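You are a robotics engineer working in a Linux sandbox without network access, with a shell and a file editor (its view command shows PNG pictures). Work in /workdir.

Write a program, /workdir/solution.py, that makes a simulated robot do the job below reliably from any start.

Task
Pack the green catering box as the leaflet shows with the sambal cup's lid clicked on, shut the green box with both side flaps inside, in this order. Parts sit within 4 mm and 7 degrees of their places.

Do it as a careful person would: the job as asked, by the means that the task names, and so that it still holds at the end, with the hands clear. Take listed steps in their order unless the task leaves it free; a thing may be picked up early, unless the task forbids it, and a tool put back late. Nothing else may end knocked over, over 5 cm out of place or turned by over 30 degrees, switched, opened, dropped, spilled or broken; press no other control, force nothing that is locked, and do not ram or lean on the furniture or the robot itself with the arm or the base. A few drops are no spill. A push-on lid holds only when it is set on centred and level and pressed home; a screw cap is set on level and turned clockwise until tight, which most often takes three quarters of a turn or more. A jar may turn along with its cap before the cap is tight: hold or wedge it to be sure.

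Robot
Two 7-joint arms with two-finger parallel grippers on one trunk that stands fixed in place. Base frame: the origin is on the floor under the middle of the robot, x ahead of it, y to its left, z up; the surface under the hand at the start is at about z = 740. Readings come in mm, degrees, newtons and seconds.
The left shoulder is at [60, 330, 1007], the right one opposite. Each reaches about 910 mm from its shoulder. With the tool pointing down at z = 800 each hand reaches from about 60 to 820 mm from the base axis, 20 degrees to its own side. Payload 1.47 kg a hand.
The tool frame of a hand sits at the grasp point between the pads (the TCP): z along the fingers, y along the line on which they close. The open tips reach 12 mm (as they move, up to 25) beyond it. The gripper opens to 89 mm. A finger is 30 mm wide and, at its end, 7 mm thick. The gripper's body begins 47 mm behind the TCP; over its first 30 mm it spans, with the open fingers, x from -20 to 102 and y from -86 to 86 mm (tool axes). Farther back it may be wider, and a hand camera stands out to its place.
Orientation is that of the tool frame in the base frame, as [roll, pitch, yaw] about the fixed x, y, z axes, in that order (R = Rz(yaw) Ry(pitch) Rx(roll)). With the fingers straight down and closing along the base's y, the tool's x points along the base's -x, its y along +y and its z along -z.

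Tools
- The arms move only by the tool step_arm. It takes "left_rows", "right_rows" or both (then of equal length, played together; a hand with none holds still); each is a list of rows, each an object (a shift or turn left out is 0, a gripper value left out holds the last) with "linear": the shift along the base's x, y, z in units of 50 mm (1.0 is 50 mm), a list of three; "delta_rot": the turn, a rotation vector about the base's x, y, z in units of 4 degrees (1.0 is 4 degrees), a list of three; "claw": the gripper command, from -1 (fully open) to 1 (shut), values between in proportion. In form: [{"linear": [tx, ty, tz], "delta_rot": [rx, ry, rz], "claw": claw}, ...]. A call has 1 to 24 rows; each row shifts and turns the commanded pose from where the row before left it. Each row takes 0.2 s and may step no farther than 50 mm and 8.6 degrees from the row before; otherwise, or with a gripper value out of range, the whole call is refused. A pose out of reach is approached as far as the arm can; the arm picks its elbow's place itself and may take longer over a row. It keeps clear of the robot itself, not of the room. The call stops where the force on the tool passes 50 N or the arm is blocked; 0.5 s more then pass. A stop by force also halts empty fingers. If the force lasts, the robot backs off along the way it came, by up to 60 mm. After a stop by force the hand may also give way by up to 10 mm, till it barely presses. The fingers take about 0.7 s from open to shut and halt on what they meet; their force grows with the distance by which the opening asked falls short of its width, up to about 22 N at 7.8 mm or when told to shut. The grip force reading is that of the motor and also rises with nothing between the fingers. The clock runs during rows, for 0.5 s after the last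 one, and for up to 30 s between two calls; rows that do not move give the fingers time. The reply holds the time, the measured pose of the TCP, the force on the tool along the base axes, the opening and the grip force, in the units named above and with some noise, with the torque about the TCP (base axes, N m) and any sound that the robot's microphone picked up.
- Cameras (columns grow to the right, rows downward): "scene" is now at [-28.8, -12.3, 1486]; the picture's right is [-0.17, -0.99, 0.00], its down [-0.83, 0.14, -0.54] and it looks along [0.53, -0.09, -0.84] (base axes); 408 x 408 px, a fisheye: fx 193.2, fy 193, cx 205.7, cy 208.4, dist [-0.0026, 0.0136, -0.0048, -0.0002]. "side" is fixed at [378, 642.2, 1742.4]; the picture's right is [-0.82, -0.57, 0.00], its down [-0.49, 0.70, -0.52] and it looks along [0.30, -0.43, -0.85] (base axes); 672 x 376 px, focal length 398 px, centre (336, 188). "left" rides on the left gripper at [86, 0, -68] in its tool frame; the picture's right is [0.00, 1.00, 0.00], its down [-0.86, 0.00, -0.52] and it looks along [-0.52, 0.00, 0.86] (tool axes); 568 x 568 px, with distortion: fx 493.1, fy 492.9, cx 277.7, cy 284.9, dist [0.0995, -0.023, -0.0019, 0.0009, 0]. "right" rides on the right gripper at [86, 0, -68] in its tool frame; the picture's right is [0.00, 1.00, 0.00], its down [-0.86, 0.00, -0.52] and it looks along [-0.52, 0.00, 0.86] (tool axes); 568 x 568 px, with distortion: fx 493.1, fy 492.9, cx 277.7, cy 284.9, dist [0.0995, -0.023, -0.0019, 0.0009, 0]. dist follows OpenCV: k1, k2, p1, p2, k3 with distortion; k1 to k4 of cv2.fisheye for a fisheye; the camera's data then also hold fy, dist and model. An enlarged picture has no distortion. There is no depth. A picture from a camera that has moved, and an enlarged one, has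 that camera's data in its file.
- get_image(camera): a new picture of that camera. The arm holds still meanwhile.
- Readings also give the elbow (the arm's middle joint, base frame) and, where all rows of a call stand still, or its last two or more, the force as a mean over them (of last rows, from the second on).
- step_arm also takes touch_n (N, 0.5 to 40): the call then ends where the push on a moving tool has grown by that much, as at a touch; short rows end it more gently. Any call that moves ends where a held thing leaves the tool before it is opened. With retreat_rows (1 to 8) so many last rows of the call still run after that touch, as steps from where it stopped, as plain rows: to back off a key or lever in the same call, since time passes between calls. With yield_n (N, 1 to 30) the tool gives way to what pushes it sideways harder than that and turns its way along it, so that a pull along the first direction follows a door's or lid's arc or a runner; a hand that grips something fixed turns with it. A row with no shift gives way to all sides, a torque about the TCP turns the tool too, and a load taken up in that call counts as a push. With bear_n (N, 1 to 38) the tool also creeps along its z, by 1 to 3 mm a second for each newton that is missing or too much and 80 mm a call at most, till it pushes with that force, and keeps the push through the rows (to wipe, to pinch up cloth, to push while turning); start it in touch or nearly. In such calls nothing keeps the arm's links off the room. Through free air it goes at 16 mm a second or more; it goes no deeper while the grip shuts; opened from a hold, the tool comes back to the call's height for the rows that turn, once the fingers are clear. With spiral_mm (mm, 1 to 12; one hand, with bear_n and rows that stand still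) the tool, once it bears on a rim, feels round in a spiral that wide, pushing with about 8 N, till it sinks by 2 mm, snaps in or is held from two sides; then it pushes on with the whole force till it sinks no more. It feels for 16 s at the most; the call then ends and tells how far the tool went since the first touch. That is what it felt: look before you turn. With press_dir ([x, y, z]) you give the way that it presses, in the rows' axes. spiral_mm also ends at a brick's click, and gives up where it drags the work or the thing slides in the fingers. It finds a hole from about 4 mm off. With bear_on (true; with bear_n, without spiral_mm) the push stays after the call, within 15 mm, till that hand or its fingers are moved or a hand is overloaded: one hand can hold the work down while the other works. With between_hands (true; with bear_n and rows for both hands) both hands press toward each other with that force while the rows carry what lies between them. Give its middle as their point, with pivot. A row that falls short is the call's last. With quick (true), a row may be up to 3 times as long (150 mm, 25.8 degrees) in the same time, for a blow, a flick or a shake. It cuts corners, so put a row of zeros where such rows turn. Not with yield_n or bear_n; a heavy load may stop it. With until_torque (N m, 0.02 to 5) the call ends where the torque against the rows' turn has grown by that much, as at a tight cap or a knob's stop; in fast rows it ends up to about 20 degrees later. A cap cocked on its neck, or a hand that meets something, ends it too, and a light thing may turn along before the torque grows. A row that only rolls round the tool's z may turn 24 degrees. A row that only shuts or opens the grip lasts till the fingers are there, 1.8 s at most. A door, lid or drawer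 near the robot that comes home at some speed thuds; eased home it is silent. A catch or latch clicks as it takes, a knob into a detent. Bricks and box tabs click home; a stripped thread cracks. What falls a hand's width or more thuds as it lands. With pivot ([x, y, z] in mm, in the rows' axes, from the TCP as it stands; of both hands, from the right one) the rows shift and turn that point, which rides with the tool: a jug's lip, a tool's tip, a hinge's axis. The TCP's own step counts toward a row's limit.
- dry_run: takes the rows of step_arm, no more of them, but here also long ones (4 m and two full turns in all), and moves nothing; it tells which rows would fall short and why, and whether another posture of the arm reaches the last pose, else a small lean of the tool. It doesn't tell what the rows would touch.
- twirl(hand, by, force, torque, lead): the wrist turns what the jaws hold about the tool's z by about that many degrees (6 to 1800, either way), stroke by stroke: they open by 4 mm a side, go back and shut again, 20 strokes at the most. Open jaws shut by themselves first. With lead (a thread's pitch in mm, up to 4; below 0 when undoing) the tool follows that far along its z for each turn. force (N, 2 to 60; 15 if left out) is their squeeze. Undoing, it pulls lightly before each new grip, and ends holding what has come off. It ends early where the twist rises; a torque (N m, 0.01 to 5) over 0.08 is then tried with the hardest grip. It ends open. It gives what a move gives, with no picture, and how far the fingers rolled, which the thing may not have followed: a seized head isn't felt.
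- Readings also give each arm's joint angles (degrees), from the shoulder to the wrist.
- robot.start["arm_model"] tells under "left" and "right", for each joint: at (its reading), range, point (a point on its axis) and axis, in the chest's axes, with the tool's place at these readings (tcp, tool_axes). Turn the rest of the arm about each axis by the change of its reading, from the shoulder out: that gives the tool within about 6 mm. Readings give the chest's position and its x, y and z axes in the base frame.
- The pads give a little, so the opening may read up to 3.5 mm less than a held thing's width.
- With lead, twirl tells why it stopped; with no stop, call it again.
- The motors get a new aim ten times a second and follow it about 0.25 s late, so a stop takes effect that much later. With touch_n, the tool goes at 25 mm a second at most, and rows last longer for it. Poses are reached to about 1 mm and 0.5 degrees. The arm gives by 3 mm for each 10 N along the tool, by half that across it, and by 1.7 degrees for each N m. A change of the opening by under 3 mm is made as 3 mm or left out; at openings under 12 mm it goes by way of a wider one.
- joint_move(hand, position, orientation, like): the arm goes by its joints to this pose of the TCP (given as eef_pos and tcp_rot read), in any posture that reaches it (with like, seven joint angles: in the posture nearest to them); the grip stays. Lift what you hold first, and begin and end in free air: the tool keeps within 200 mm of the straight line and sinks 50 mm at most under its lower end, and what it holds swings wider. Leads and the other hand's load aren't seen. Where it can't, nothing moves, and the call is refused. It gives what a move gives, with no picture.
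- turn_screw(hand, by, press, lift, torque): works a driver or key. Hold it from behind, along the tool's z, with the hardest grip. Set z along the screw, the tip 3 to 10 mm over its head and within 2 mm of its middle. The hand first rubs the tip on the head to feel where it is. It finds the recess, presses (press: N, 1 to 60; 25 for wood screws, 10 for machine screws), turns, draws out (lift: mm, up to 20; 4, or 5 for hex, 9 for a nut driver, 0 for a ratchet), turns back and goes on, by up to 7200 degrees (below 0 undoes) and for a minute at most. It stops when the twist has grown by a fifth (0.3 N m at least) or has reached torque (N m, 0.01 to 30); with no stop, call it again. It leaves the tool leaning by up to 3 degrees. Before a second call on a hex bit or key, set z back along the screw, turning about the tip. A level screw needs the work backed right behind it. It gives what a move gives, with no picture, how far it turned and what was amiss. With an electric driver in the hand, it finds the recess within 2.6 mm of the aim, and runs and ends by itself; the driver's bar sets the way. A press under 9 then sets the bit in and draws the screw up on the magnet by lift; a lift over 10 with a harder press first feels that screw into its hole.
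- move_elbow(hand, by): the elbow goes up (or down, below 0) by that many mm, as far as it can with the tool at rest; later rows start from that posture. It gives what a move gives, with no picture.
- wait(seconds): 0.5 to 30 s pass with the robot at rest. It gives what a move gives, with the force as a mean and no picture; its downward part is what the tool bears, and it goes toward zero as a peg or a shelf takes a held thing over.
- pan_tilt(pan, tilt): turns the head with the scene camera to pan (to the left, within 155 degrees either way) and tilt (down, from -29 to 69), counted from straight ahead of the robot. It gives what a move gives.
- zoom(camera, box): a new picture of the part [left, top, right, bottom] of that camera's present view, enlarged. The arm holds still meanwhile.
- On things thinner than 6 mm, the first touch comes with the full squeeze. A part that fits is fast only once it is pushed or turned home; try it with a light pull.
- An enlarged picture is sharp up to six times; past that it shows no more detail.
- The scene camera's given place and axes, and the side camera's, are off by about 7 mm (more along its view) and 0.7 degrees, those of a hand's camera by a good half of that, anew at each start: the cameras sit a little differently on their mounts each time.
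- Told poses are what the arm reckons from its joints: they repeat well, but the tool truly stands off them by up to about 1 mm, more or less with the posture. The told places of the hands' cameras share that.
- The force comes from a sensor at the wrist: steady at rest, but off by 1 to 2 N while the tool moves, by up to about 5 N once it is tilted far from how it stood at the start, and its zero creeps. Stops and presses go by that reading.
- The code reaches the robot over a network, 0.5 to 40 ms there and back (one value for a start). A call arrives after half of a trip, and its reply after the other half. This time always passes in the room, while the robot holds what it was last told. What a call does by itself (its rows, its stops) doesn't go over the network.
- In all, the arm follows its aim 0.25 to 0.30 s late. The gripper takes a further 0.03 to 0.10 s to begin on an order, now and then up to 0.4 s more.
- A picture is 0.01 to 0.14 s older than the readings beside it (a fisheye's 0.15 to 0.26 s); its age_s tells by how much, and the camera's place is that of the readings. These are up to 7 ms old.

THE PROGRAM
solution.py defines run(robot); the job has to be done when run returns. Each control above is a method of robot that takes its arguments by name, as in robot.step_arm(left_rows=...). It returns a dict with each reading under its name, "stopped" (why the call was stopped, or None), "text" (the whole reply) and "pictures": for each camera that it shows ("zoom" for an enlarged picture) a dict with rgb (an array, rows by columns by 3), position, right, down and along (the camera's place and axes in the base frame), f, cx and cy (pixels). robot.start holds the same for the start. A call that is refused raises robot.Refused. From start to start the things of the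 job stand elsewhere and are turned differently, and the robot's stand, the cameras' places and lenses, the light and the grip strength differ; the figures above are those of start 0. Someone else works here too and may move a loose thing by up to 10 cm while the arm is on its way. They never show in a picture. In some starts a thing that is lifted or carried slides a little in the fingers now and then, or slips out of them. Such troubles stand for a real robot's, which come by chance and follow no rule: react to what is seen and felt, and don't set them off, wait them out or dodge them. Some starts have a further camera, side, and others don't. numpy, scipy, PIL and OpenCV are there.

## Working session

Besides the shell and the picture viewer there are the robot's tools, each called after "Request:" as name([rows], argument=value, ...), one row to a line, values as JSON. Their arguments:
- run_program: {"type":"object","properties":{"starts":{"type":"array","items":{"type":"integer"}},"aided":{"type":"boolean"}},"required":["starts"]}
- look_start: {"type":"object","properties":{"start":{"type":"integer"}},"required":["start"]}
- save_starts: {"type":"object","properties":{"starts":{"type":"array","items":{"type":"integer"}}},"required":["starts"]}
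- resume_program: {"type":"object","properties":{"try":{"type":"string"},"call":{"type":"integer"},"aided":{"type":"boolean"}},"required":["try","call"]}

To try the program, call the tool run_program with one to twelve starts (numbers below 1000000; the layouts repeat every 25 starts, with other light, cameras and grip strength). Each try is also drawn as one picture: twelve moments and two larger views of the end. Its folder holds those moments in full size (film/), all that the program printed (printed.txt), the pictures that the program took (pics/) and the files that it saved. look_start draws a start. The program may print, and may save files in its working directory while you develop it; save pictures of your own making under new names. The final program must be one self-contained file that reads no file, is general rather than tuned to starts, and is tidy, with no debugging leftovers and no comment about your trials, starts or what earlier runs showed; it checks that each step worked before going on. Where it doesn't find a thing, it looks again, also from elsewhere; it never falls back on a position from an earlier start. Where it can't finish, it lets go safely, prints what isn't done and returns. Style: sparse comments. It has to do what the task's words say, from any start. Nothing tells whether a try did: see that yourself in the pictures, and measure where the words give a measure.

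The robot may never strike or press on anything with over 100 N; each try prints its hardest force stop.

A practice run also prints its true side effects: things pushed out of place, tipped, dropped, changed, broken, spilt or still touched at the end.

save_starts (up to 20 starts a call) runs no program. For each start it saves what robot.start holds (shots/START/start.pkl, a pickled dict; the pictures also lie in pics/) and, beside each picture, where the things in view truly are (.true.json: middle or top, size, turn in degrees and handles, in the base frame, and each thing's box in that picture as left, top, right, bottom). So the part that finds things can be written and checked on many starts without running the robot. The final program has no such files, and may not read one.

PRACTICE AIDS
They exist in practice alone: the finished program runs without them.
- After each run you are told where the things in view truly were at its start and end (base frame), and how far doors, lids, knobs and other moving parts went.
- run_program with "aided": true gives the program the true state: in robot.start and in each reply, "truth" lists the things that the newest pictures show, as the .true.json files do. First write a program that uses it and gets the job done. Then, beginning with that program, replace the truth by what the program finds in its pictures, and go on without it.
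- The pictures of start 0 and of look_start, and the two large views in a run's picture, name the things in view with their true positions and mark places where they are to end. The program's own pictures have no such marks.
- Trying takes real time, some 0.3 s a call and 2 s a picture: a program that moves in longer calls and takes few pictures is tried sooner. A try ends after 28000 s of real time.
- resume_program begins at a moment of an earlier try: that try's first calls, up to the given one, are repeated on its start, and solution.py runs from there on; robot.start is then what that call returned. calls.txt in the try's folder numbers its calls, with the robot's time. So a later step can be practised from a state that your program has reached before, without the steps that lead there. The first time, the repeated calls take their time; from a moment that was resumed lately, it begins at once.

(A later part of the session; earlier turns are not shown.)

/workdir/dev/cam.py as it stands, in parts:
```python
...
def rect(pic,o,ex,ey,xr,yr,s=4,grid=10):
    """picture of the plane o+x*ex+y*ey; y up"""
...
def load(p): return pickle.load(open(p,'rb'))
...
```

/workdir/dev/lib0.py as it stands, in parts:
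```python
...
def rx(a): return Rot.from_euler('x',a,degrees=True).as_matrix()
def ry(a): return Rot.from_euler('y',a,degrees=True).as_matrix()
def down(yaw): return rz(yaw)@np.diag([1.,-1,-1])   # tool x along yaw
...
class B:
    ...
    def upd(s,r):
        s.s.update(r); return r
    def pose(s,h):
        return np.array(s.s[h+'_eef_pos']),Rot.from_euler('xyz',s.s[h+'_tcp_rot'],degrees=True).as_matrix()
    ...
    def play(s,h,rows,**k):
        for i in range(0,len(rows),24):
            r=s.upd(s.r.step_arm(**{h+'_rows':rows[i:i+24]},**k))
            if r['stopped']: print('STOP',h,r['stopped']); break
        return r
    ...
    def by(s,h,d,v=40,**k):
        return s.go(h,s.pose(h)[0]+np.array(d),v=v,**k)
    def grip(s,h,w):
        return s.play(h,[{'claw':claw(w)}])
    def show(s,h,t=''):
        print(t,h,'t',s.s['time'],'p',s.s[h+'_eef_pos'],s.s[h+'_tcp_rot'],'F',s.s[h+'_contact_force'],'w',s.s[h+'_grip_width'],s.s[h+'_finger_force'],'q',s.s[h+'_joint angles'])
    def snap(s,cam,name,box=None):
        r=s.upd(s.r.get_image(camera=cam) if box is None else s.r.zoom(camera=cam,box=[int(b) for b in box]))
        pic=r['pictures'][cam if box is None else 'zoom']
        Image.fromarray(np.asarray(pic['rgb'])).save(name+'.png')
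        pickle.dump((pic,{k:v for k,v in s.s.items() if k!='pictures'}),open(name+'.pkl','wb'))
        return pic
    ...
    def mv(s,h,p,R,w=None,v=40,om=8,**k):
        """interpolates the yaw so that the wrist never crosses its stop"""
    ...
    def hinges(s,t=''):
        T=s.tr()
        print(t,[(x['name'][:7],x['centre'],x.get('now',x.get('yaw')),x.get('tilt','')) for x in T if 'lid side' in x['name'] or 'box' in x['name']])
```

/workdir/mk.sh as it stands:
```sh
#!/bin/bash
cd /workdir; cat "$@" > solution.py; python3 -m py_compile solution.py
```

View /workdir/t1.png

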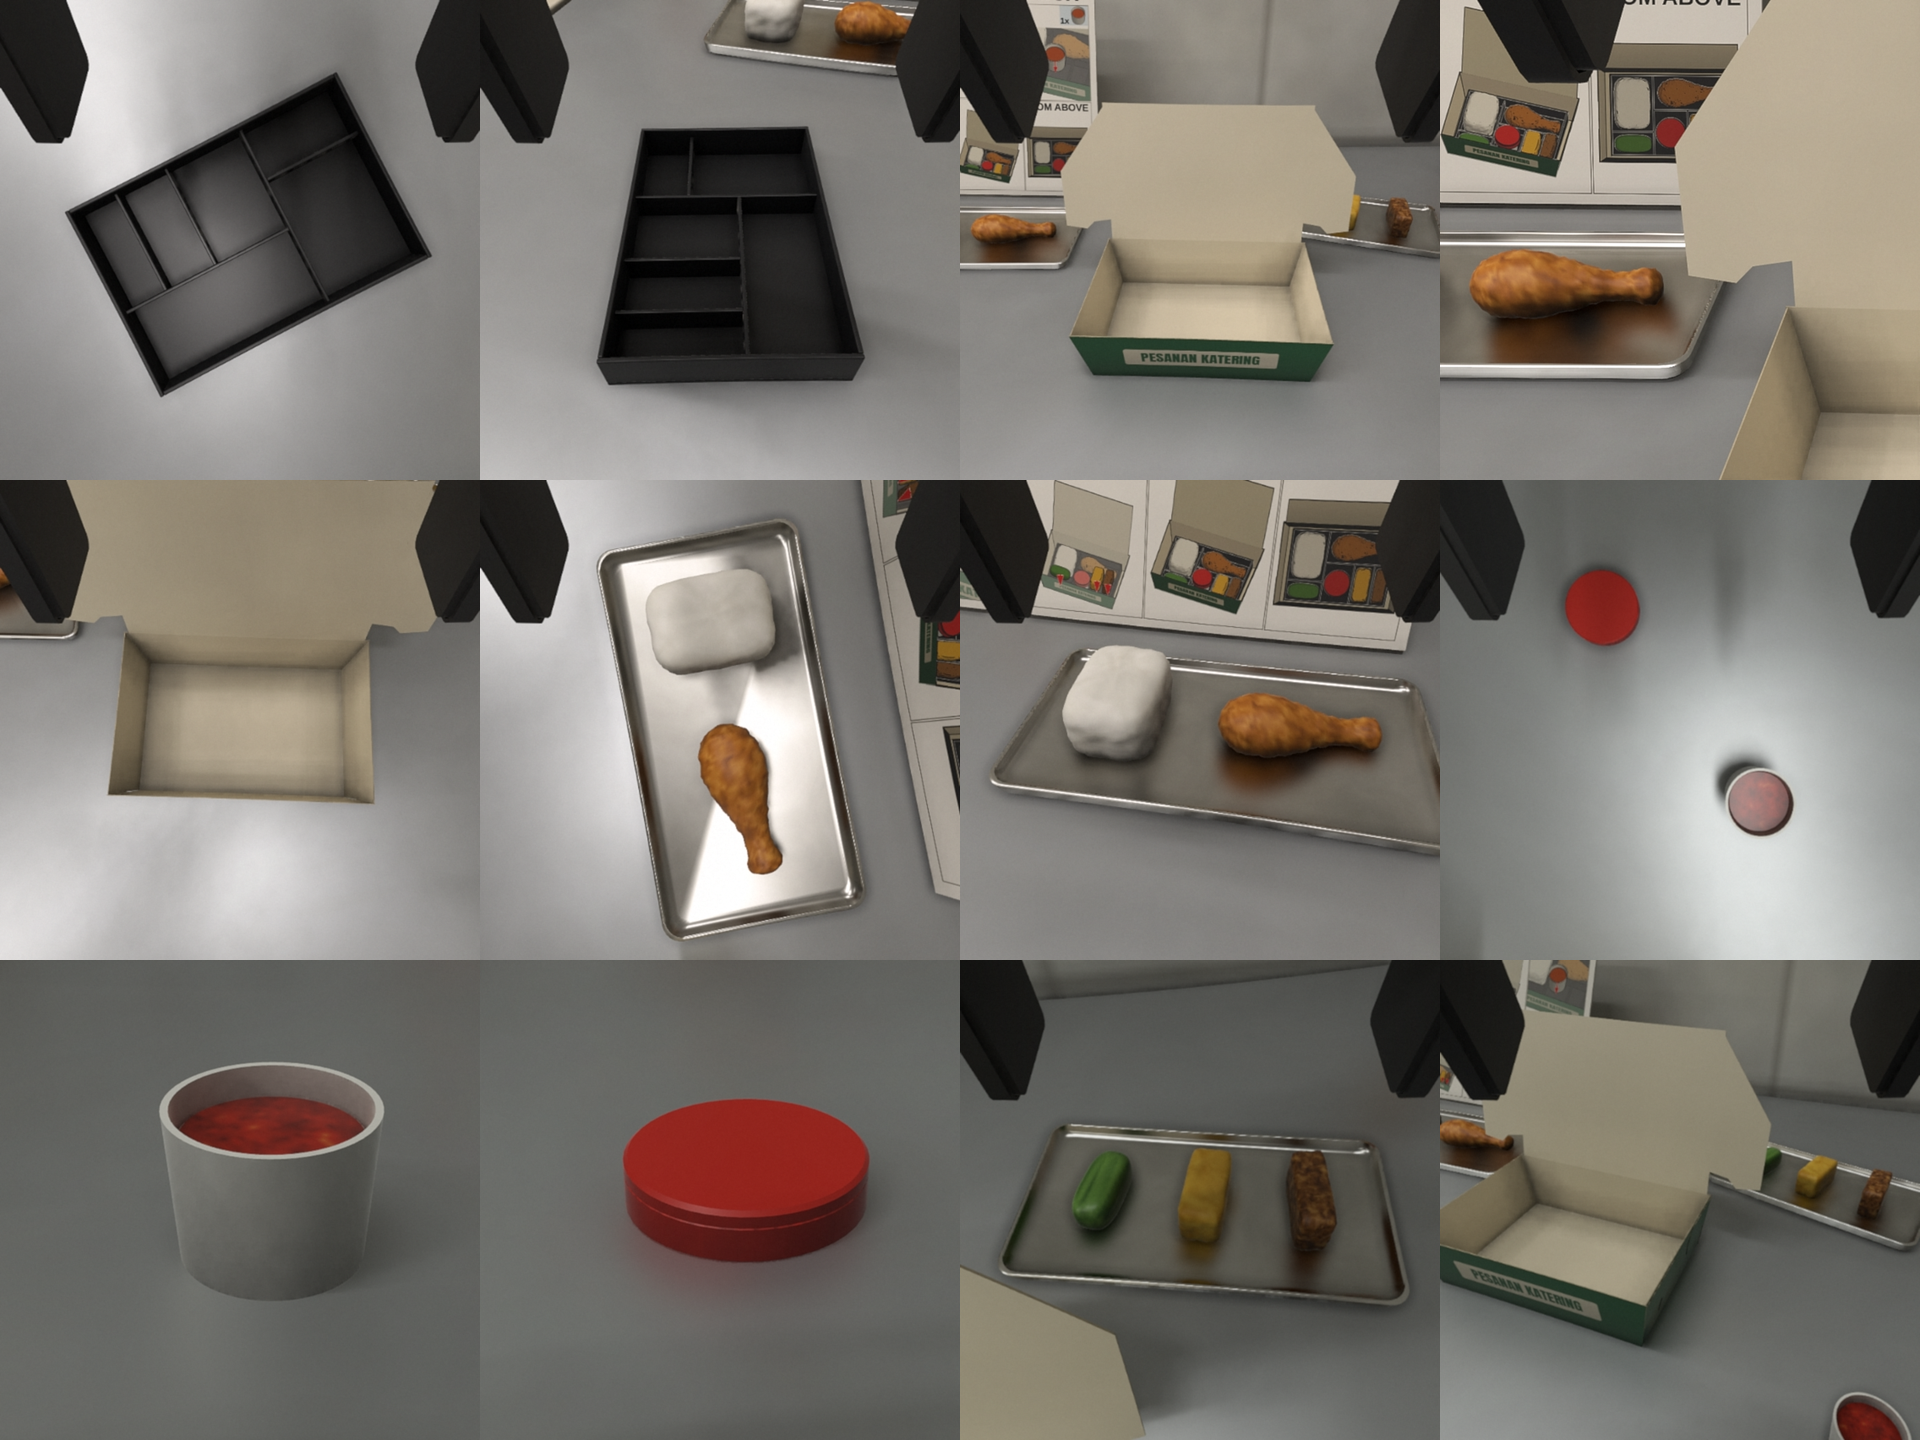

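View /workdir/t.png

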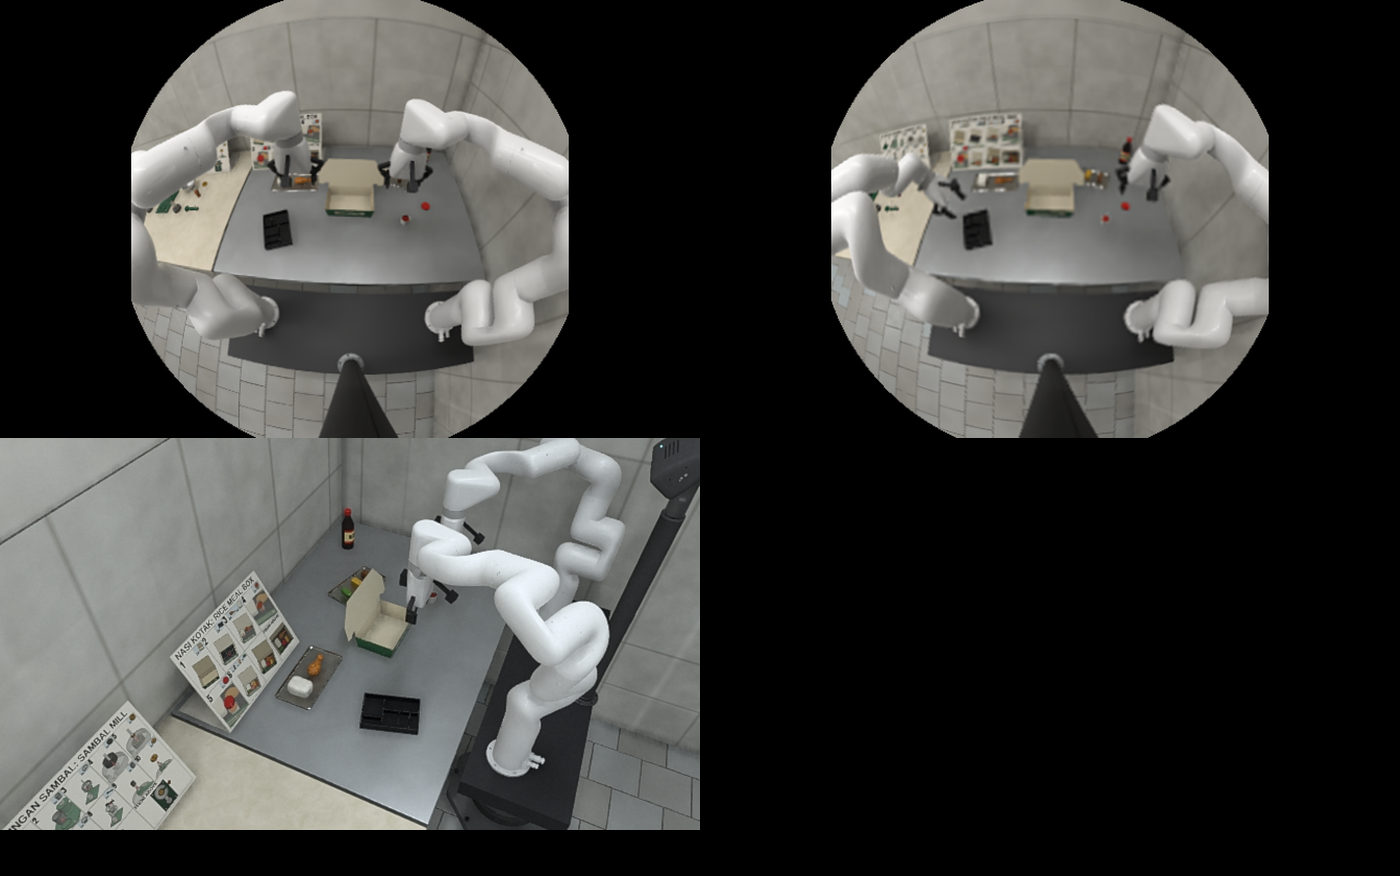

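```bash
cd /workdir
cd dev; python3 -c "
from cam import *
def rz(a): return Rot.from_euler('z',a,degrees=True).as_matrix()
pic,s=load('../runs/008_start7/box1.pkl')
R=rz(-91); ex,ey,ez=R.T; a=np.radians(15.1)
h=np.array([572,22,797])+ey*69.5
im1=rect(pic,h,ex,ez*np.cos(a)+ey*np.sin(a),(-170,170),(-20,160),4)
pic,s=load('../runs/008_start7/liner1.pkl')
R=rz(-163); ex,ey,ez=R.T
im2=rect(pic,[423,340,766],ex,ey,(-100,100),(-70,70),4); im2=(255*(im2/255.)**0.6).astype(np.uint8)
pic,s=load('../runs/008_start7/box2.pkl'); R=rz(-91); ex,ey,ez=R.T
im3=rect(pic,[572,22,741],ex,ey,(0,140),(-70,70),4)
cv2.imwrite('../t.png',np.vstack([im1,np.hstack([im2,im3])])[...,::-1])
"
```

```text
(no output)
```

View /workdir/t.png

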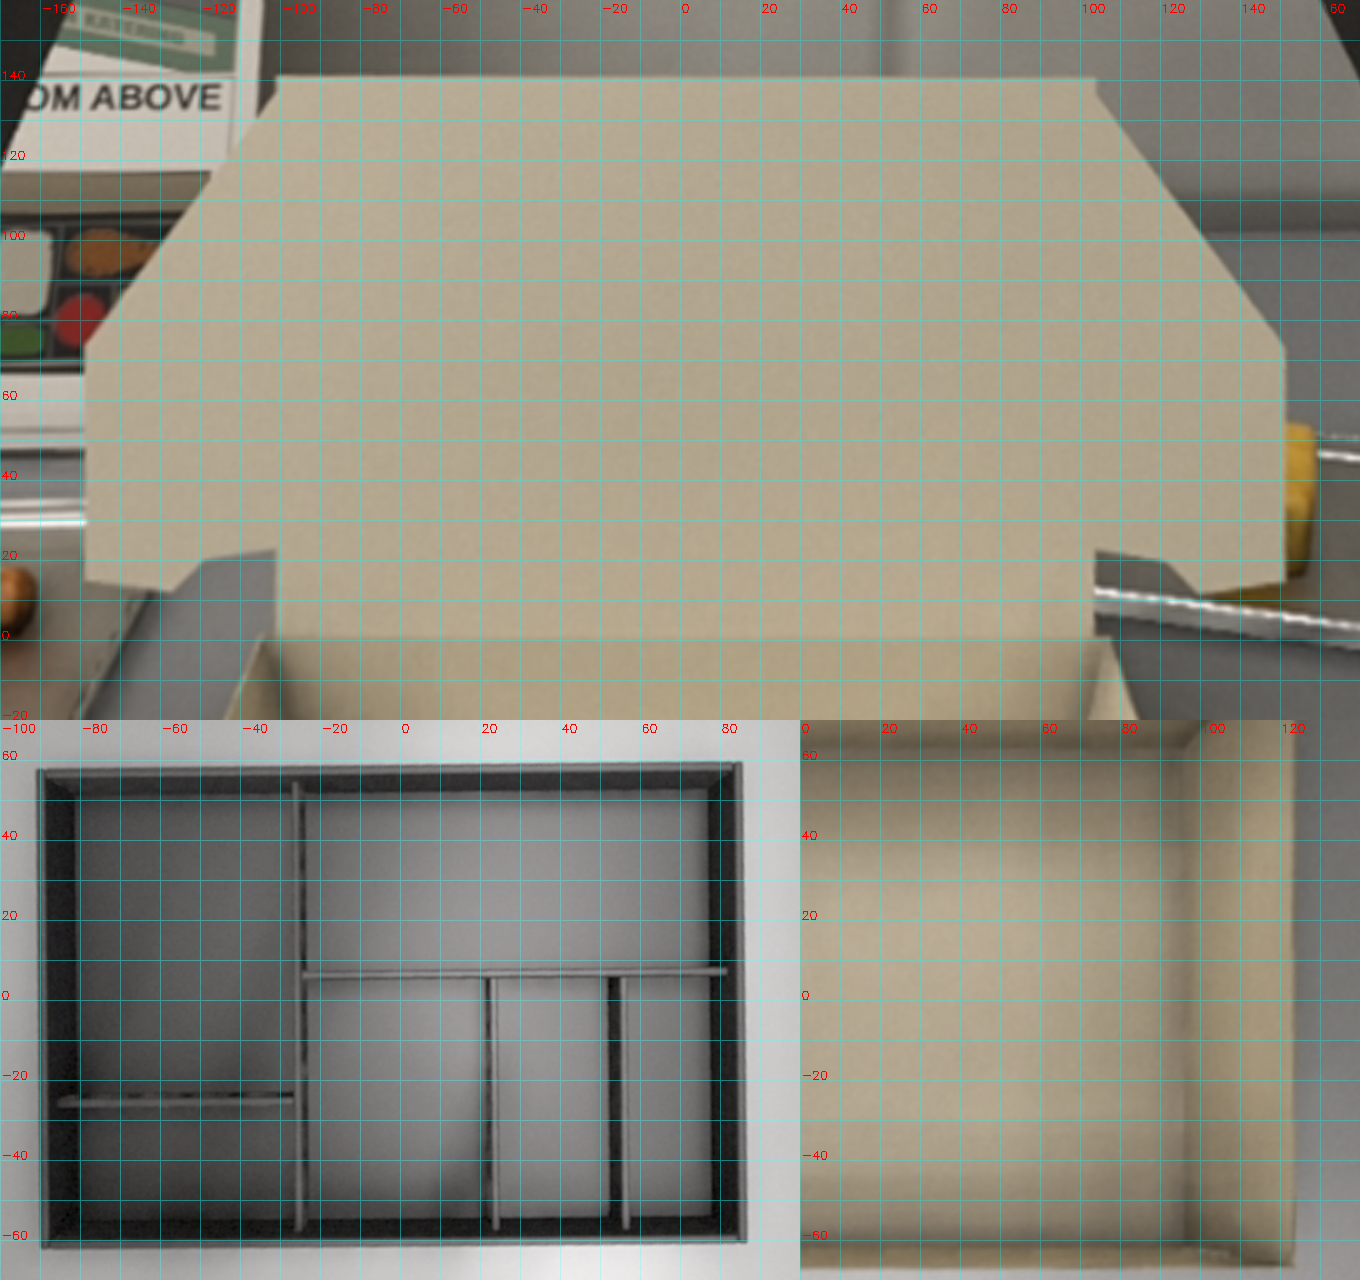

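```bash
cd /workdir
cat > dev/e2.py <<'E'
def run(robot):
    b=B(robot)
    Rb=rz(-91); c=np.array([572,22,740.])
    def W(p): return c+Rb@np.array(p,float)
    def flap(sg,u,s,fold,phi=105,off=0):
        f,ph=np.radians(fold),np.radians(phi)
        es=np.array([0,-np.cos(ph),np.sin(ph)]); n=np.array([0,-np.sin(ph),-np.cos(ph)])
        eu=np.array([sg*np.cos(f),0,0])+n*np.sin(f); en=np.array([sg*np.sin(f),0,0])-n*np.cos(f)
        return np.array([sg*102.5,69.5,57])+s*es+u*eu+off*en
    R=Rb@ry(-40)@down(-90+180)
    R=Rb@ry(-40)@down(90)
    def tcp(p): return W(p)-R[:,2]*25
    b.mv('left',tcp(flap(-1,38,55,0,off=40))+[0,60,120],R,w=0); b.show('left')
    b.mv('left',tcp(flap(-1,38,55,0,off=25)),R); b.show('left'); b.hinges('0')
    def arc(a0,a1,off=12):
        rows=[];p=b.pose('left')[0]
        for a in np.linspace(a0,a1,int(abs(a1-a0)/6)+2):
            q=tcp(flap(-1,38,55,a,off=off)); rows.append({'linear':((q-p)/50).tolist()}); p=q
        b.play('left',rows+[{},{},{}]); b.show('left'); b.hinges(f'arc {a1}')
    arc(0,30); b.snap('right','r1'); arc(30,60,8); b.snap('side','s1',[240,110,400,200]); arc(60,-10,8); arc(-10,100,6);b.snap('side','s2',[240,110,400,200]); arc(100,0,6); b.snap('side','s3',[240,110,400,200])
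    robot.wait(seconds=5); b.hinges('later')
E
./mk.sh dev/lib0.py dev/e2.py
```

```text
(no output)
```

Request:
run_program(starts=[7], aided=true)

```text
start 7: the program ran to its end; ended at 34 s after 20 calls; force stops 0; side effects: none; picture: runs/009_start7/film.png
truly, at the start (base frame, mm): green catering box middle [572.0, 22.0, 769.0], turned -91.0 degrees; divided liner middle [423.0, 340.0, 753.0], turned -163.0 degrees; paper rice parcel middle [718.0, 375.0, 764.0], turned -89.0 degrees; baby cucumber middle [787.0, -109.0, 756.0], turned -25.0 degrees; fried drumstick middle [719.0, 265.0, 760.0], turned -81.0 degrees; sambal cup middle [488.0, -226.0, 755.0], turned -159.0 degrees; fried tofu middle [771.0, -172.0, 758.0], turned -110.0 degrees; fried tempeh middle [754.0, -233.0, 760.0], turned -101.0 degrees; sambal cup lid middle [581.0, -344.0, 745.0], turned 122.0 degrees; lid side flap middle [654.0, -103.0, 856.0], turned to -0.0 degrees (shut 101.0, open 0.0); lid side flap middle [658.0, 143.0, 856.0], turned to -0.0 degrees (shut 101.0, open 0.0); box lid middle [658.0, 20.0, 865.0], turned to -8.1 degrees (shut 97.0, open 0.0); shallow steel dish middle [771.0, -172.0, 746.0], turned -105.0 degrees; shallow steel dish middle [719.0, 310.0, 746.0], turned -89.0 degrees
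truly, at the end (base frame, mm): green catering box middle [560.0, 17.0, 769.0], turned -84.0 degrees; divided liner middle [423.0, 340.0, 753.0], turned -163.0 degrees; paper rice parcel middle [718.0, 375.0, 764.0], turned -89.0 degrees; baby cucumber middle [787.0, -109.0, 756.0], turned -25.0 degrees; fried drumstick middle [719.0, 265.0, 760.0], turned -81.0 degrees; sambal cup middle [488.0, -226.0, 755.0], turned -159.0 degrees; fried tofu middle [771.0, -172.0, 758.0], turned -110.0 degrees; fried tempeh middle [754.0, -233.0, 760.0], turned -101.0 degrees; sambal cup lid middle [581.0, -344.0, 745.0], turned 122.0 degrees; lid side flap middle [614.0, 146.0, 858.0], turned to 1.3 degrees (shut 101.0, open 0.0); box lid middle [627.0, 23.0, 867.0], turned to 7.8 degrees (shut 97.0, open 0.0); shallow steel dish middle [719.0, 310.0, 746.0], turned -89.0 degrees; lid side flap middle [639.0, -99.0, 858.0], turned to 0.0 degrees (shut 101.0, open 0.0); leaflet middle [925.0, 395.0, 873.0], turned -90.0 degrees; shallow steel dish middle [771.0, -172.0, 746.0], turned -105.0 degrees
truly, parts that move: lid side flap turns from 101 (shut) to 0 (open) degrees: -0 at the start, -0 to -0 on the way, -0 at the end; lid side flap turns from 101 (shut) to 0 (open) degrees: -0 at the start, -0 to -0 on the way, -0 at the end; box lid turns from 97 (shut) to 0 (open) degrees: -8.1 at the start, -8.1 to 18.4 on the way, 7.8 at the end; lid side flap turns from 101 (shut) to 0 (open) degrees: 1.2 at the start, 1.2 to 1.2 on the way, 1.2 at the end; lid side flap turns from 101 (shut) to 0 (open) degrees: -0 at the start, -0 to -0 on the way, -0 at the end; lid side flap turns from 101 (shut) to 0 (open) degrees: 1.3 at the start, 1.3 to 1.3 on the way, 1.3 at the end; lid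 side flap turns from 101 (shut) to 0 (open) degrees: -0 at the start, -0 to -0 on the way, -0 at the end; lid side flap turns from 101 (shut) to 0 (open) degrees: 1.3 at the start, 1.3 to 1.3 on the way, 1.3 at the end
 left t 6.8 p [698.1, 236.5, 980.1] [140.1, 0.1, -1.2] F [0.8, -0.3, 0.2] w 0.0 20.6 q [9.3, 39.7, -23.7, 68.1, 53.8, 87.8, -20.5]
 left t 8.3 p [682.1, 176.3, 862.4] [140.1, -0.2, -0.9] F [1.1, -0.5, -0.4] w 0.0 20.8 q [17.4, 41.8, -22.2, 83.5, 59.1, 71.6, -28.4]
0 [('green c', [572.0, 22.0, 769.0], -91.0, 0), ('lid sid', [658.0, 143.0, 856.0], -0.0, ''), ('box lid', [658.0, 20.0, 865.0], -8.1, ''), ('lid sid', [654.0, -103.0, 856.0], -0.0, '')]
 left t 10.9 p [650.8, 178.0, 871.9] [140.1, -0.2, -0.9] F [1.1, -0.5, -0.4] w 0.0 20.8 q [19.4, 35.0, -22.8, 92.9, 58.3, 69.4, -30.2]
arc 30 [('green c', [565.0, 20.0, 769.0], -87.0, 0), ('lid sid', [635.0, 146.0, 858.0], 1.2, ''), ('box lid', [643.0, 23.0, 866.0], -0.6, ''), ('lid sid', [647.0, -99.0, 858.0], -0.0, '')]
 left t 13.7 p [630.0, 165.8, 876.6] [140.1, -0.2, -0.9] F [1.0, -0.5, -0.2] w 0.0 20.2 q [21.7, 30.8, -22.6, 98.6, 58.0, 66.9, -30.3]
arc 60 [('green c', [560.0, 17.0, 769.0], -85.0, 0), ('lid sid', [615.0, 146.0, 858.0], 1.3, ''), ('box lid', [626.0, 23.0, 867.0], 8.7, ''), ('lid sid', [638.0, -99.0, 858.0], -0.0, '')]
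 left t 17.7 p [672.4, 175.3, 865.8] [140.1, -0.2, -0.8] F [1.0, -0.6, -0.4] w 0.0 20.1 q [17.5, 39.5, -21.4, 86.6, 58.4, 70.4, -28.7]
arc -10 [('green c', [560.0, 17.0, 769.0], -85.0, 0), ('lid sid', [615.0, 146.0, 858.0], 1.3, ''), ('box lid', [626.0, 23.0, 867.0], 8.7, ''), ('lid sid', [638.0, -99.0, 858.0], -0.0, '')]
 left t 22.9 p [620.4, 138.2, 879.0] [140.1, -0.2, -0.8] F [1.1, -0.5, -0.1] w 0.0 20.9 q [25.0, 29.1, -22.5, 100.9, 58.8, 64.5, -28.8]
arc 100 [('green c', [560.0, 17.0, 769.0], -84.0, 0), ('lid sid', [603.0, 144.0, 857.0], 1.3, ''), ('box lid', [614.0, 22.0, 865.0], 18.4, ''), ('lid sid', [628.0, -100.0, 857.0], 0.0, '')]
 left t 27.9 p [664.7, 177.1, 868.2] [140.1, -0.2, -0.8] F [0.9, -0.3, -0.4] w 0.0 20.3 q [18.2, 37.8, -22.1, 88.9, 58.4, 70.2, -29.4]
arc 0 [('green c', [560.0, 17.0, 769.0], -84.0, 0), ('lid sid', [614.0, 146.0, 858.0], 1.3, ''), ('box lid', [627.0, 23.0, 867.0], 7.8, ''), ('lid sid', [639.0, -99.0, 858.0], 0.0, '')]
later [('green c', [560.0, 17.0, 769.0], -84.0, 0), ('lid sid', [614.0, 146.0, 858.0], 1.3, ''), ('box lid', [627.0, 23.0, 867.0], 7.8, ''), ('lid sid', [639.0, -99.0, 858.0], 0.0, '')]
```

```bash
cd /workdir; cat > dev/e2.py <<'E'
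def run(robot):
    b=B(robot)
    Rb=rz(-91); c=np.array([572,22,740.])
    def W(p): return c+Rb@np.array(p,float)
    def flap(sg,u,s,fold,phi=105,off=0):
        f,ph=np.radians(fold),np.radians(phi)
        es=np.array([0,-np.cos(ph),np.sin(ph)]); n=np.array([0,-np.sin(ph),-np.cos(ph)])
        eu=np.array([sg*np.cos(f),0,0])+n*np.sin(f); en=np.array([sg*np.sin(f),0,0])-n*np.cos(f)
        return np.array([sg*102.5,69.5,57])+s*es+u*eu+off*en
    def hold(phi):
        Rr=Rb@rx(90-phi)@ry(20)@down(0)
        return W(flap(1,-40,118,0,phi))-Rr[:,2]*25,Rr
    b.mv('left',[600,300,1000],down(0))
    p,Rr=hold(105); b.mv('right',p+[0,0,90],Rr,w=30); b.show('right')
    p,Rr=hold(105); b.mv('right',p-Rr[:,2]*40,Rr); b.mv('right',p,Rr,v=15); b.grip('right',0); b.show('right'); b.hinges('held')
    for ph in (100,95,90): b.mv('right',*hold(ph))
    b.hinges('held 90')
    R=Rb@ry(-40)@down(90)
    def tcp(p): return W(p)-R[:,2]*25
    b.mv('left',tcp(flap(-1,38,55,0,90,off=40))+[0,60,120],R,w=0); b.show('left')
    b.mv('left',tcp(flap(-1,38,55,0,90,off=25)),R); b.show('left')
    def arc(a0,a1,off=12):
        rows=[];p=b.pose('left')[0]
        for a in np.linspace(a0,a1,int(abs(a1-a0)/8)+2):
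            q=tcp(flap(-1,38,55,a,90,off=off)); rows.append({'linear':((q-p)/50).tolist()}); p=q
        b.play('left',rows+[{},{},{}]); print(b.s['left_mean force'],b.s['right_contact_force'],end=' '); b.hinges(f'arc {a1}')
    arc(0,30); arc(30,60,8); b.snap('side','s1',[240,110,400,200]); arc(60,-10,8); arc(-10,100,6);b.snap('side','s2',[240,110,400,200]); arc(100,0,6); b.snap('side','s3',[240,110,400,200])
    arc(0,135,6);b.snap('side','s4',[240,110,400,200]); arc(135,0,6)
    robot.wait(seconds=5); b.hinges('later')
    b.by('left',[0,80,120])
    for ph in (80,70,60,50): b.mv('right',*hold(ph))
    b.hinges('held 50'); b.snap('side','s5',[240,110,400,200]); b.grip('right',60); b.hinges('open'); b.by('right',-b.pose('right')[1][:,2]*70); b.hinges('free')
E
sed -i "s/print(t,\[(x\['name'\]\[:7\],x\['centre'\],x.get('now',x.get('yaw')),x.get('tilt','')) for x in T if 'lid side' in x\['name'\] or 'box' in x\['name'\]\])/print(t,[(x['centre'][:2],x['yaw'],x['tilt']) for x in T if 'green' in x['name']],'lid',[x['now'] for x in T if x['name']=='box lid'],'flaps',[x['now'] for x in sorted([x for x in T if 'lid side' in x['name']],key=lambda x:-x['centre'][1])])/" dev/lib0.py
./mk.sh dev/lib0.py dev/e2.py
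```

```text
(no output)
```

Request:
run_program(starts=[7], aided=true)

```text
start 7: the program ran to its end; ended at 63 s after 44 calls; force stops 0; side effects: none; picture: runs/010_start7/film.png
truly, at the start (base frame, mm): green catering box middle [572.0, 22.0, 769.0], turned -91.0 degrees; divided liner middle [423.0, 340.0, 753.0], turned -163.0 degrees; paper rice parcel middle [718.0, 375.0, 764.0], turned -89.0 degrees; baby cucumber middle [787.0, -109.0, 756.0], turned -25.0 degrees; fried drumstick middle [719.0, 265.0, 760.0], turned -81.0 degrees; sambal cup middle [488.0, -226.0, 755.0], turned -159.0 degrees; fried tofu middle [771.0, -172.0, 758.0], turned -110.0 degrees; fried tempeh middle [754.0, -233.0, 760.0], turned -101.0 degrees; sambal cup lid middle [581.0, -344.0, 745.0], turned 122.0 degrees; lid side flap middle [654.0, -103.0, 856.0], turned to -0.0 degrees (shut 101.0, open 0.0); lid side flap middle [658.0, 143.0, 856.0], turned to -0.0 degrees (shut 101.0, open 0.0); box lid middle [658.0, 20.0, 865.0], turned to -8.1 degrees (shut 97.0, open 0.0); shallow steel dish middle [771.0, -172.0, 746.0], turned -105.0 degrees; shallow steel dish middle [719.0, 310.0, 746.0], turned -89.0 degrees
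truly, at the end (base frame, mm): green catering box middle [567.0, 9.0, 769.0], turned -92.0 degrees; divided liner middle [423.0, 340.0, 753.0], turned -163.0 degrees; paper rice parcel middle [718.0, 375.0, 764.0], turned -89.0 degrees; baby cucumber middle [787.0, -109.0, 756.0], turned -25.0 degrees; fried drumstick middle [719.0, 265.0, 760.0], turned -81.0 degrees; fried tofu middle [771.0, -172.0, 758.0], turned -110.0 degrees; fried tempeh middle [754.0, -233.0, 760.0], turned -101.0 degrees; lid side flap middle [652.0, -116.0, 855.0], turned to -0.0 degrees (shut 101.0, open 0.0); lid side flap middle [661.0, 129.0, 855.0], turned to -1.4 degrees (shut 101.0, open 0.0); box lid middle [659.0, 6.0, 863.0], turned to -12.4 degrees (shut 97.0, open 0.0); shallow steel dish middle [719.0, 310.0, 746.0], turned -89.0 degrees; leaflet middle [925.0, 395.0, 873.0], turned -90.0 degrees; shallow steel dish middle [771.0, -172.0, 746.0], turned -105.0 degrees
truly, parts that move: lid side flap turns from 101 (shut) to 0 (open) degrees: -0 at the start, -0 to -0 on the way, -0 at the end; lid side flap turns from 101 (shut) to 0 (open) degrees: -0 at the start, -0 to -0 on the way, -0 at the end; box lid turns from 97 (shut) to 0 (open) degrees: -8.1 at the start, -12.4 to -8.1 on the way, -12.4 at the end; lid side flap turns from 101 (shut) to 0 (open) degrees: -1.4 at the start, -1.4 to -1.4 on the way, -1.4 at the end; lid side flap turns from 101 (shut) to 0 (open) degrees: -0 at the start, -0 to -0 on the way, -0 at the end; lid side flap turns from 101 (shut) to 0 (open) degrees: -1.4 at the start, -1.4 to -1.4 on the way, -1.4 at the end; lid side flap turns from 101 (shut) to 0 (open) degrees: -0 at the start, -0 to -0 on the way, -0 at the end
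 right t 11.5 p [597.0, -84.4, 1024.6] [169.8, 13.0, -5.1] F [-0.1, 0.1, 0.2] w 29.6 0.0 q [33.2, 58.0, -40.9, 20.8, 30.4, 121.5, 21.2]
 right t 14.3 p [597.6, -84.9, 1021.7] [169.7, 13.1, -7.5] F [-0.1, 0.1, 0.1] w 0.0 22.6 q [32.9, 58.0, -40.8, 21.3, 31.0, 121.3, 23.4]
held [([572.0, 22.0], -91.0, 0)] lid [-8.1] flaps [-0.0, -0.0]
held 90 [([572.0, 22.0], -91.0, 0)] lid [-8.1] flaps [-0.0, -0.0]
 left t 21.1 p [684.0, 236.4, 990.3] [140.1, 0.5, -1.0] F [0.9, -0.5, -0.3] w 0.0 22.9 q [2.2, 34.5, -11.2, 72.7, 46.0, 83.9, -17.9]
 left t 22.4 p [669.8, 176.8, 871.8] [139.9, -0.2, -1.1] F [1.5, -0.6, 0.3] w 0.0 22.4 q [7.3, 36.9, -7.5, 87.7, 50.1, 66.1, -25.6]
[1.06, -0.24, -0.22] [0.1, 0.0, -0.3] arc 30 [([567.0, 11.0], -92.0, 0)] lid [-11.7] flaps [-1.4, -0.0]
[0.96, -0.45, -0.37] [0.0, -0.1, -0.2] arc 60 [([567.0, 11.0], -92.0, 0)] lid [-11.7] flaps [-1.4, -0.0]
[0.98, -0.37, -0.39] [0.0, -0.1, -0.3] arc -10 [([567.0, 9.0], -92.0, 0)] lid [-12.4] flaps [-1.4, -0.0]
[1.08, -0.42, -0.38] [0.0, -0.1, -0.2] arc 100 [([567.0, 9.0], -92.0, 0)] lid [-12.4] flaps [-1.4, -0.0]
[0.84, -0.39, -0.33] [0.2, 0.0, -0.3] arc 0 [([567.0, 9.0], -92.0, 0)] lid [-12.4] flaps [-1.4, -0.0]
[0.92, -0.31, -0.38] [0.2, 0.0, -0.3] arc 135 [([567.0, 9.0], -92.0, 0)] lid [-12.4] flaps [-1.4, -0.0]
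[0.99, -0.36, -0.32] [0.1, 0.0, -0.3] arc 0 [([567.0, 9.0], -92.0, 0)] lid [-12.4] flaps [-1.4, -0.0]
later [([567.0, 9.0], -92.0, 0)] lid [-12.4] flaps [-1.4, -0.0]
held 50 [([567.0, 9.0], -92.0, 0)] lid [-12.4] flaps [-1.4, -0.0]
open [([567.0, 9.0], -92.0, 0)] lid [-12.4] flaps [-1.4, -0.0]
free [([567.0, 9.0], -92.0, 0)] lid [-12.4] flaps [-1.4, -0.0]
```

```bash
cd /workdir; cat > dev/kin.py <<'E'
def rotv(ax,a):
    """rotation matrices about the fixed unit axis ax by the angles a (radians, any shape)"""
    K=np.array([[0,-ax[2],ax[1]],[ax[2],0,-ax[0]],[-ax[1],ax[0],0]])
    a=np.asarray(a)[...,None,None]
    return np.eye(3)+np.sin(a)*K+(1-np.cos(a))*(K@K)
class Kin:
    def __init__(s,start,h):
        m=start['arm_model'][h]; c=np.array(start['chest position'])
        s.q0=np.array(m['at']); s.lim=np.array(m['range']); s.pt=np.array(m['point'])+c
        s.ax=np.array(m['axis']); s.ax/=np.linalg.norm(s.ax,axis=1)[:,None]
        s.tcp=np.array(m['tcp'])+c; s.R=np.array(m['tool_axes']).T; s.sg=1 if h=='left' else -1
    def fk(s,q):
        q=np.radians(np.asarray(q,float)-s.q0); R=np.broadcast_to(np.eye(3),q.shape[:-1]+(3,3)); t=np.zeros(q.shape[:-1]+(3,)); P=[];A=[]
        for i in range(7):
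            P.append(R@s.pt[i]+t); A.append(R@s.ax[i])
            R=R@rotv(s.ax[i],q[...,i]); t=P[-1]-R@s.pt[i]
        return R@s.tcp+t,R@s.R,np.stack(P,-2),np.stack(A,-2)
    def swivel(s,q):
        p,R,P,A=s.fk(q); d=P[...,4,:]-P[...,0,:]; d/=np.linalg.norm(d,axis=-1,keepdims=True)
        side=np.cross([0,0,1.],d); side/=np.linalg.norm(side,axis=-1,keepdims=True); up=np.cross(d,side); e=P[...,3,:]-P[...,0,:]
        return s.sg*np.degrees(np.arctan2((e*side).sum(-1),(e*up).sum(-1)))
E
cat > dev/e3.py <<'E'
def run(robot):
    b=B(robot); K=Kin(robot.start,'left'); h='left'
    def st(t):
        q=b.s['left_joint angles']; p,R,P,A=K.fk(q)
        print(t,'t',b.s['time'],'p',b.pose(h)[0],'q',np.array(q),'sw %.0f'%K.swivel(q),'fkerr %.1f'%np.linalg.norm(p-b.pose(h)[0]))
    st('start')
    for y in (-120,-60,0,60,120,60,0,-60,-120,-160):
        b.mv(h,[480,200,1020],down(y)); st(f'yaw{y}')
    b.mv(h,[480,200,1020],down(0)); st('0')
    b.play(h,[{}]*20); st('still')
    r=b.upd(robot.move_elbow(hand=h,by=100)); st('elbow up'); print([l for l in r['text'].split('\n') if ':' not in l or 'elbow' in l])
    b.play(h,[{}]*20); st('still')
    for p in ([560,200,1020],[480,200,1020],[400,300,950],[400,400,850],[480,400,820],[480,200,1020],[480,0,1020],[450,-100,1020],[480,200,1020]):
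        b.mv(h,p,down(0)); st('mv')
    r=b.upd(robot.joint_move(hand=h,position=[450,330,950],orientation=[180,0,90],like=[0,0,0,120,0,60,90])); st('jm'); print([l for l in r['text'].split('\n') if l[:4] not in ('left','righ','ches','head','time')],r['stopped'])
    b.by(h,[0,0,-60]); st('down');b.by(h,[0,0,60]); st('up')
    r=b.upd(robot.joint_move(hand=h,position=[450,330,950],orientation=[180,0,-150],like=[0,0,0,120,0,60,-150])); st('jm')
    b.by(h,[0,0,-60]); st('down');b.by(h,[0,0,60]); st('up')
    r=b.upd(robot.joint_move(hand=h,position=[450,330,950],orientation=[180,0,-170],like=[0,0,0,120,0,60,-170])); st('jm')
    b.by(h,[0,0,-60]); st('down');b.by(h,[0,0,60]); st('up')
    r=b.upd(robot.joint_move(hand=h,position=[450,330,950],orientation=[180,0,170],like=[0,0,0,120,0,60,170])); st('jm')
    b.by(h,[0,0,-60]); st('down');b.by(h,[0,0,60]); st('up')
E
./mk.sh dev/lib0.py dev/kin.py dev/e3.py
```

```text
(no output)
```

Request:
run_program(starts=[10])

```text
start 10: the program ran to its end; ended at 72 s after 35 calls; force stops 0; side effects: none; picture: runs/011_start10/film.png
truly, at the start (base frame, mm): green catering box middle [661.0, -78.0, 769.0], turned 95.0 degrees; divided liner middle [422.0, -104.0, 753.0], turned 33.0 degrees; paper rice parcel middle [618.0, 313.0, 764.0], turned -62.0 degrees; baby cucumber middle [694.0, -317.0, 756.0], turned 9.0 degrees; fried drumstick middle [669.0, 216.0, 760.0], turned -54.0 degrees; sambal cup middle [500.0, -404.0, 755.0], turned -94.0 degrees; fried tofu middle [715.0, -379.0, 758.0], turned -76.0 degrees; fried tempeh middle [735.0, -438.0, 760.0], turned -67.0 degrees; sambal cup lid middle [522.0, -243.0, 745.0], turned -11.0 degrees; lid side flap middle [567.0, 37.0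, 856.0], turned to -0.0 degrees (shut 101.0, open 0.0); box lid middle [575.0, -85.0, 865.0], turned to -8.1 degrees (shut 97.0, open 0.0); shallow steel dish middle [648.0, 256.0, 746.0], turned -62.0 degrees
truly, at the end (base frame, mm): green catering box middle [661.0, -78.0, 769.0], turned 95.0 degrees; divided liner middle [422.0, -104.0, 753.0], turned 33.0 degrees; paper rice parcel middle [618.0, 313.0, 764.0], turned -62.0 degrees; baby cucumber middle [694.0, -317.0, 756.0], turned 9.0 degrees; fried drumstick middle [669.0, 216.0, 760.0], turned -54.0 degrees; sambal cup middle [500.0, -404.0, 755.0], turned -94.0 degrees; fried tofu middle [715.0, -379.0, 758.0], turned -76.0 degrees; fried tempeh middle [735.0, -438.0, 760.0], turned -67.0 degrees; sambal cup lid middle [522.0, -243.0, 745.0], turned -11.0 degrees; shallow steel dish middle [648.0, 256.0, 746.0], turned -62.0 degrees; lid side flap middle [567.0, 37.0, 856.0], turned to -0.0 degrees (shut 101.0, open 0.0); box lid middle [575.0, -85.0, 865.0], turned to -8.1 degrees (shut 97.0, open 0.0)
truly, parts that move: lid side flap turns from 101 (shut) to 0 (open) degrees: -0 at the start, -0 to -0 on the way, -0 at the end; box lid turns from 97 (shut) to 0 (open) degrees: -8.1 at the start, -8.1 to -8.1 on the way, -8.1 at the end; lid side flap turns from 101 (shut) to 0 (open) degrees: -0 at the start, -0 to -0 on the way, -0 at the end; lid side flap turns from 101 (shut) to 0 (open) degrees: -0 at the start, -0 to -0 on the way, -0 at the end
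 fkerr 0.9
0 t 25.9 p [ 479.5  199.7 1019.5] q [ 22.2  -7.5  -4.7 116.4  -0.6  71.   17.9] sw 1 fkerr 0.3
still t 30.4 p [ 479.5  199.8 1019.6] q [ 22.2  -7.5  -4.7 116.4  -0.6  71.   17.8] sw 1 fkerr 0.2
elbow up t 31.3 p [ 479.5  199.7 1019.6] q [ 22.2  -7.5  -4.7 116.4  -0.6  71.   17.8] sw 1 fkerr 0.3
['left_elbow: [74.1, 328.9, 1304.0]', 'right_elbow: [-38.9, -240.1, 1272.9]']
still t 35.8 p [ 479.4  199.7 1019.6] q [ 22.2  -7.5  -4.7 116.4  -0.6  71.   17.8] sw 1 fkerr 0.3
mv t 36.9 p [ 560.4  200.6 1019.7] q [20.2  7.6 -6.2 99.1  1.  73.4 13.9] sw -1 fkerr 0.3
mv t 38.1 p [ 479.8  199.6 1019.9] q [ 21.7  -7.5  -4.2 116.4  -0.6  70.9  17.7] sw 1 fkerr 0.2
mv t 39.4 p [399.7 300.1 950.1] q [ 19.4 -24.9 -13.3 143.2  -6.2  61.1  10.2] sw 7 fkerr 0.7
mv t 40.7 p [400.4 400.4 850.7] q [ 13.  -13.8 -25.1 151.3  -9.4  41.5  -4.5] sw 6 fkerr 0.3
mv t 41.9 p [480.1 399.8 819.8] q [ 15.6   6.5 -25.  136.9   4.5  37.5 -12.9] sw -3 fkerr 0.7
mv t 44.0 p [ 480.   199.1 1019.6] q [ 27.6  -7.3  -9.6 116.1  -1.4  71.2  18.8] sw 1 fkerr 0.5
mv t 45.5 p [ 480.1    0.7 1019.8] q [36.8 10.8  1.6 94.9 -0.6 74.2 38.5] sw 0 fkerr 0.6
mv t 46.7 p [ 450.   -99.8 1020.6] q [46.4 20.7  1.8 81.3 -0.8 77.9 48.2] sw 1 fkerr 0.3
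mv t 48.8 p [ 480.3  200.1 1020.2] q [ 28.1  -7.4 -10.5 116.2  -1.   71.1  17.9] sw 2 fkerr 0.6
jm t 50.9 p [450.1 330.4 950.1] q [ -6.4 -14.2   6.  134.6   1.7  59.5  88.5] sw -2 fkerr 0.2
[] None
down t 52.0 p [449.6 330.  890.1] q [ -6.4  -9.2   6.4 140.4   1.3  48.7  88.7] sw -1 fkerr 0.5
up t 52.9 p [449.7 330.1 949.9] q [ -6.4 -14.3   6.1 134.8   1.7  59.4  88.4] sw -2 fkerr 0.7
jm t 58.3 p [450.1 329.9 950. ] q [  13.1  -14.5  -12.4  134.7   -3.5   59.4 -147. ] sw 4 fkerr 0.4
down t 59.2 p [450.4 330.  890. ] q [  13.3   -9.3  -13.1  140.4   -2.6   48.7 -147.8] sw 2 fkerr 0.9
up t 60.1 p [449.1 330.  950.4] q [  13.2  -14.8  -12.4  134.9   -3.6   59.4 -146.9] sw 4 fkerr 0.3
jm t 61.2 p [449.9 329.6 950.3] q [  15.6  -14.6  -14.7  134.5   -4.2   59.7 -166.7] sw 4 fkerr 0.4
down t 62.2 p [449.9 330.2 889.7] q [  15.8   -9.3  -15.6  140.3   -3.2   48.9 -167.6] sw 3 fkerr 0.6
up t 63.1 p [449.6 329.9 949.4] q [  15.6  -14.7  -14.7  134.8   -4.2   59.5 -166.6] sw 4 fkerr 0.5
jm t 70.4 p [449.5 329.9 950.4] q [ -3.1 -14.3   3.  134.7   0.7  59.4 169.7] sw -1 fkerr 0.5
down t 71.3 p [450.5 329.8 890.3] q [ -3.3  -9.1   3.4 140.3   0.5  48.7 169.8] sw -1 fkerr 0.3
up t 72.3 p [449.8 329.6 949.3] q [ -3.5 -14.2   3.4 134.9   0.9  59.2 169.5] sw -1 fkerr 0.6
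```

```bash
cd /workdir; head -12 runs/011_start10/printed.txt
```

```text
start t 0.0 p [ 424.5  184.8 1032.5] q [  39.   -17.3  -15.   123.2   -4.6   73.6 -154. ] sw 6 fkerr 0.9
yaw-120 t 2.2 p [ 479.8  199.7 1019.6] q [  31.    -7.4  -13.   116.1   -1.6   71.3 -101.5] sw 2 fkerr 0.4
yaw-60 t 4.3 p [ 479.4  200.  1019.6] q [ 26.8  -7.6  -8.9 116.5  -1.6  70.9 -41.4] sw 1 fkerr 0.4
yaw0 t 6.5 p [ 480.   200.  1019.3] q [ 22.6  -7.3  -5.2 116.3  -0.5  71.   17.6] sw 1 fkerr 0.4
yaw60 t 8.6 p [ 480.2  200.1 1020. ] q [ 18.6  -7.4  -1.4 116.3  -0.1  71.   77.1] sw 0 fkerr 0.2
yaw120 t 10.7 p [ 480.9  199.4 1020.1] q [ 14.7  -7.1   2.3 116.    0.5  71.2 137. ] sw -0 fkerr 0.5
yaw60 t 13.0 p [ 479.7  200.9 1020. ] q [ 17.3  -7.4  -0.2 116.3  -0.2  71.2  77.1] sw 0 fkerr 0.8
yaw0 t 15.2 p [ 479.6  199.7 1020.9] q [ 20.1  -7.5  -2.7 116.3  -0.5  71.1  17.7] sw 0 fkerr 0.7
yaw-60 t 17.3 p [ 479.7  199.5 1019.7] q [ 22.9  -7.1  -5.4 115.9  -0.6  71.6 -42.4] sw 1 fkerr 0.4
yaw-120 t 19.4 p [ 479.8  200.8 1019.7] q [  25.6   -7.5   -8.1  116.3   -1.1   71.1 -101.9] sw 1 fkerr 0.8
yaw-160 t 21.1 p [ 479.7  200.  1019.6] q [  33.4   -7.6  -15.4  116.3   -2.    71.2 -141. ] sw 2 fkerr 0.9
0 t 25.9 p [ 479.5  199.7 1019.5] q [ 22.2  -7.5  -4.7 116.4  -0.6  71.   17.9] sw 1 fkerr 0.3
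```

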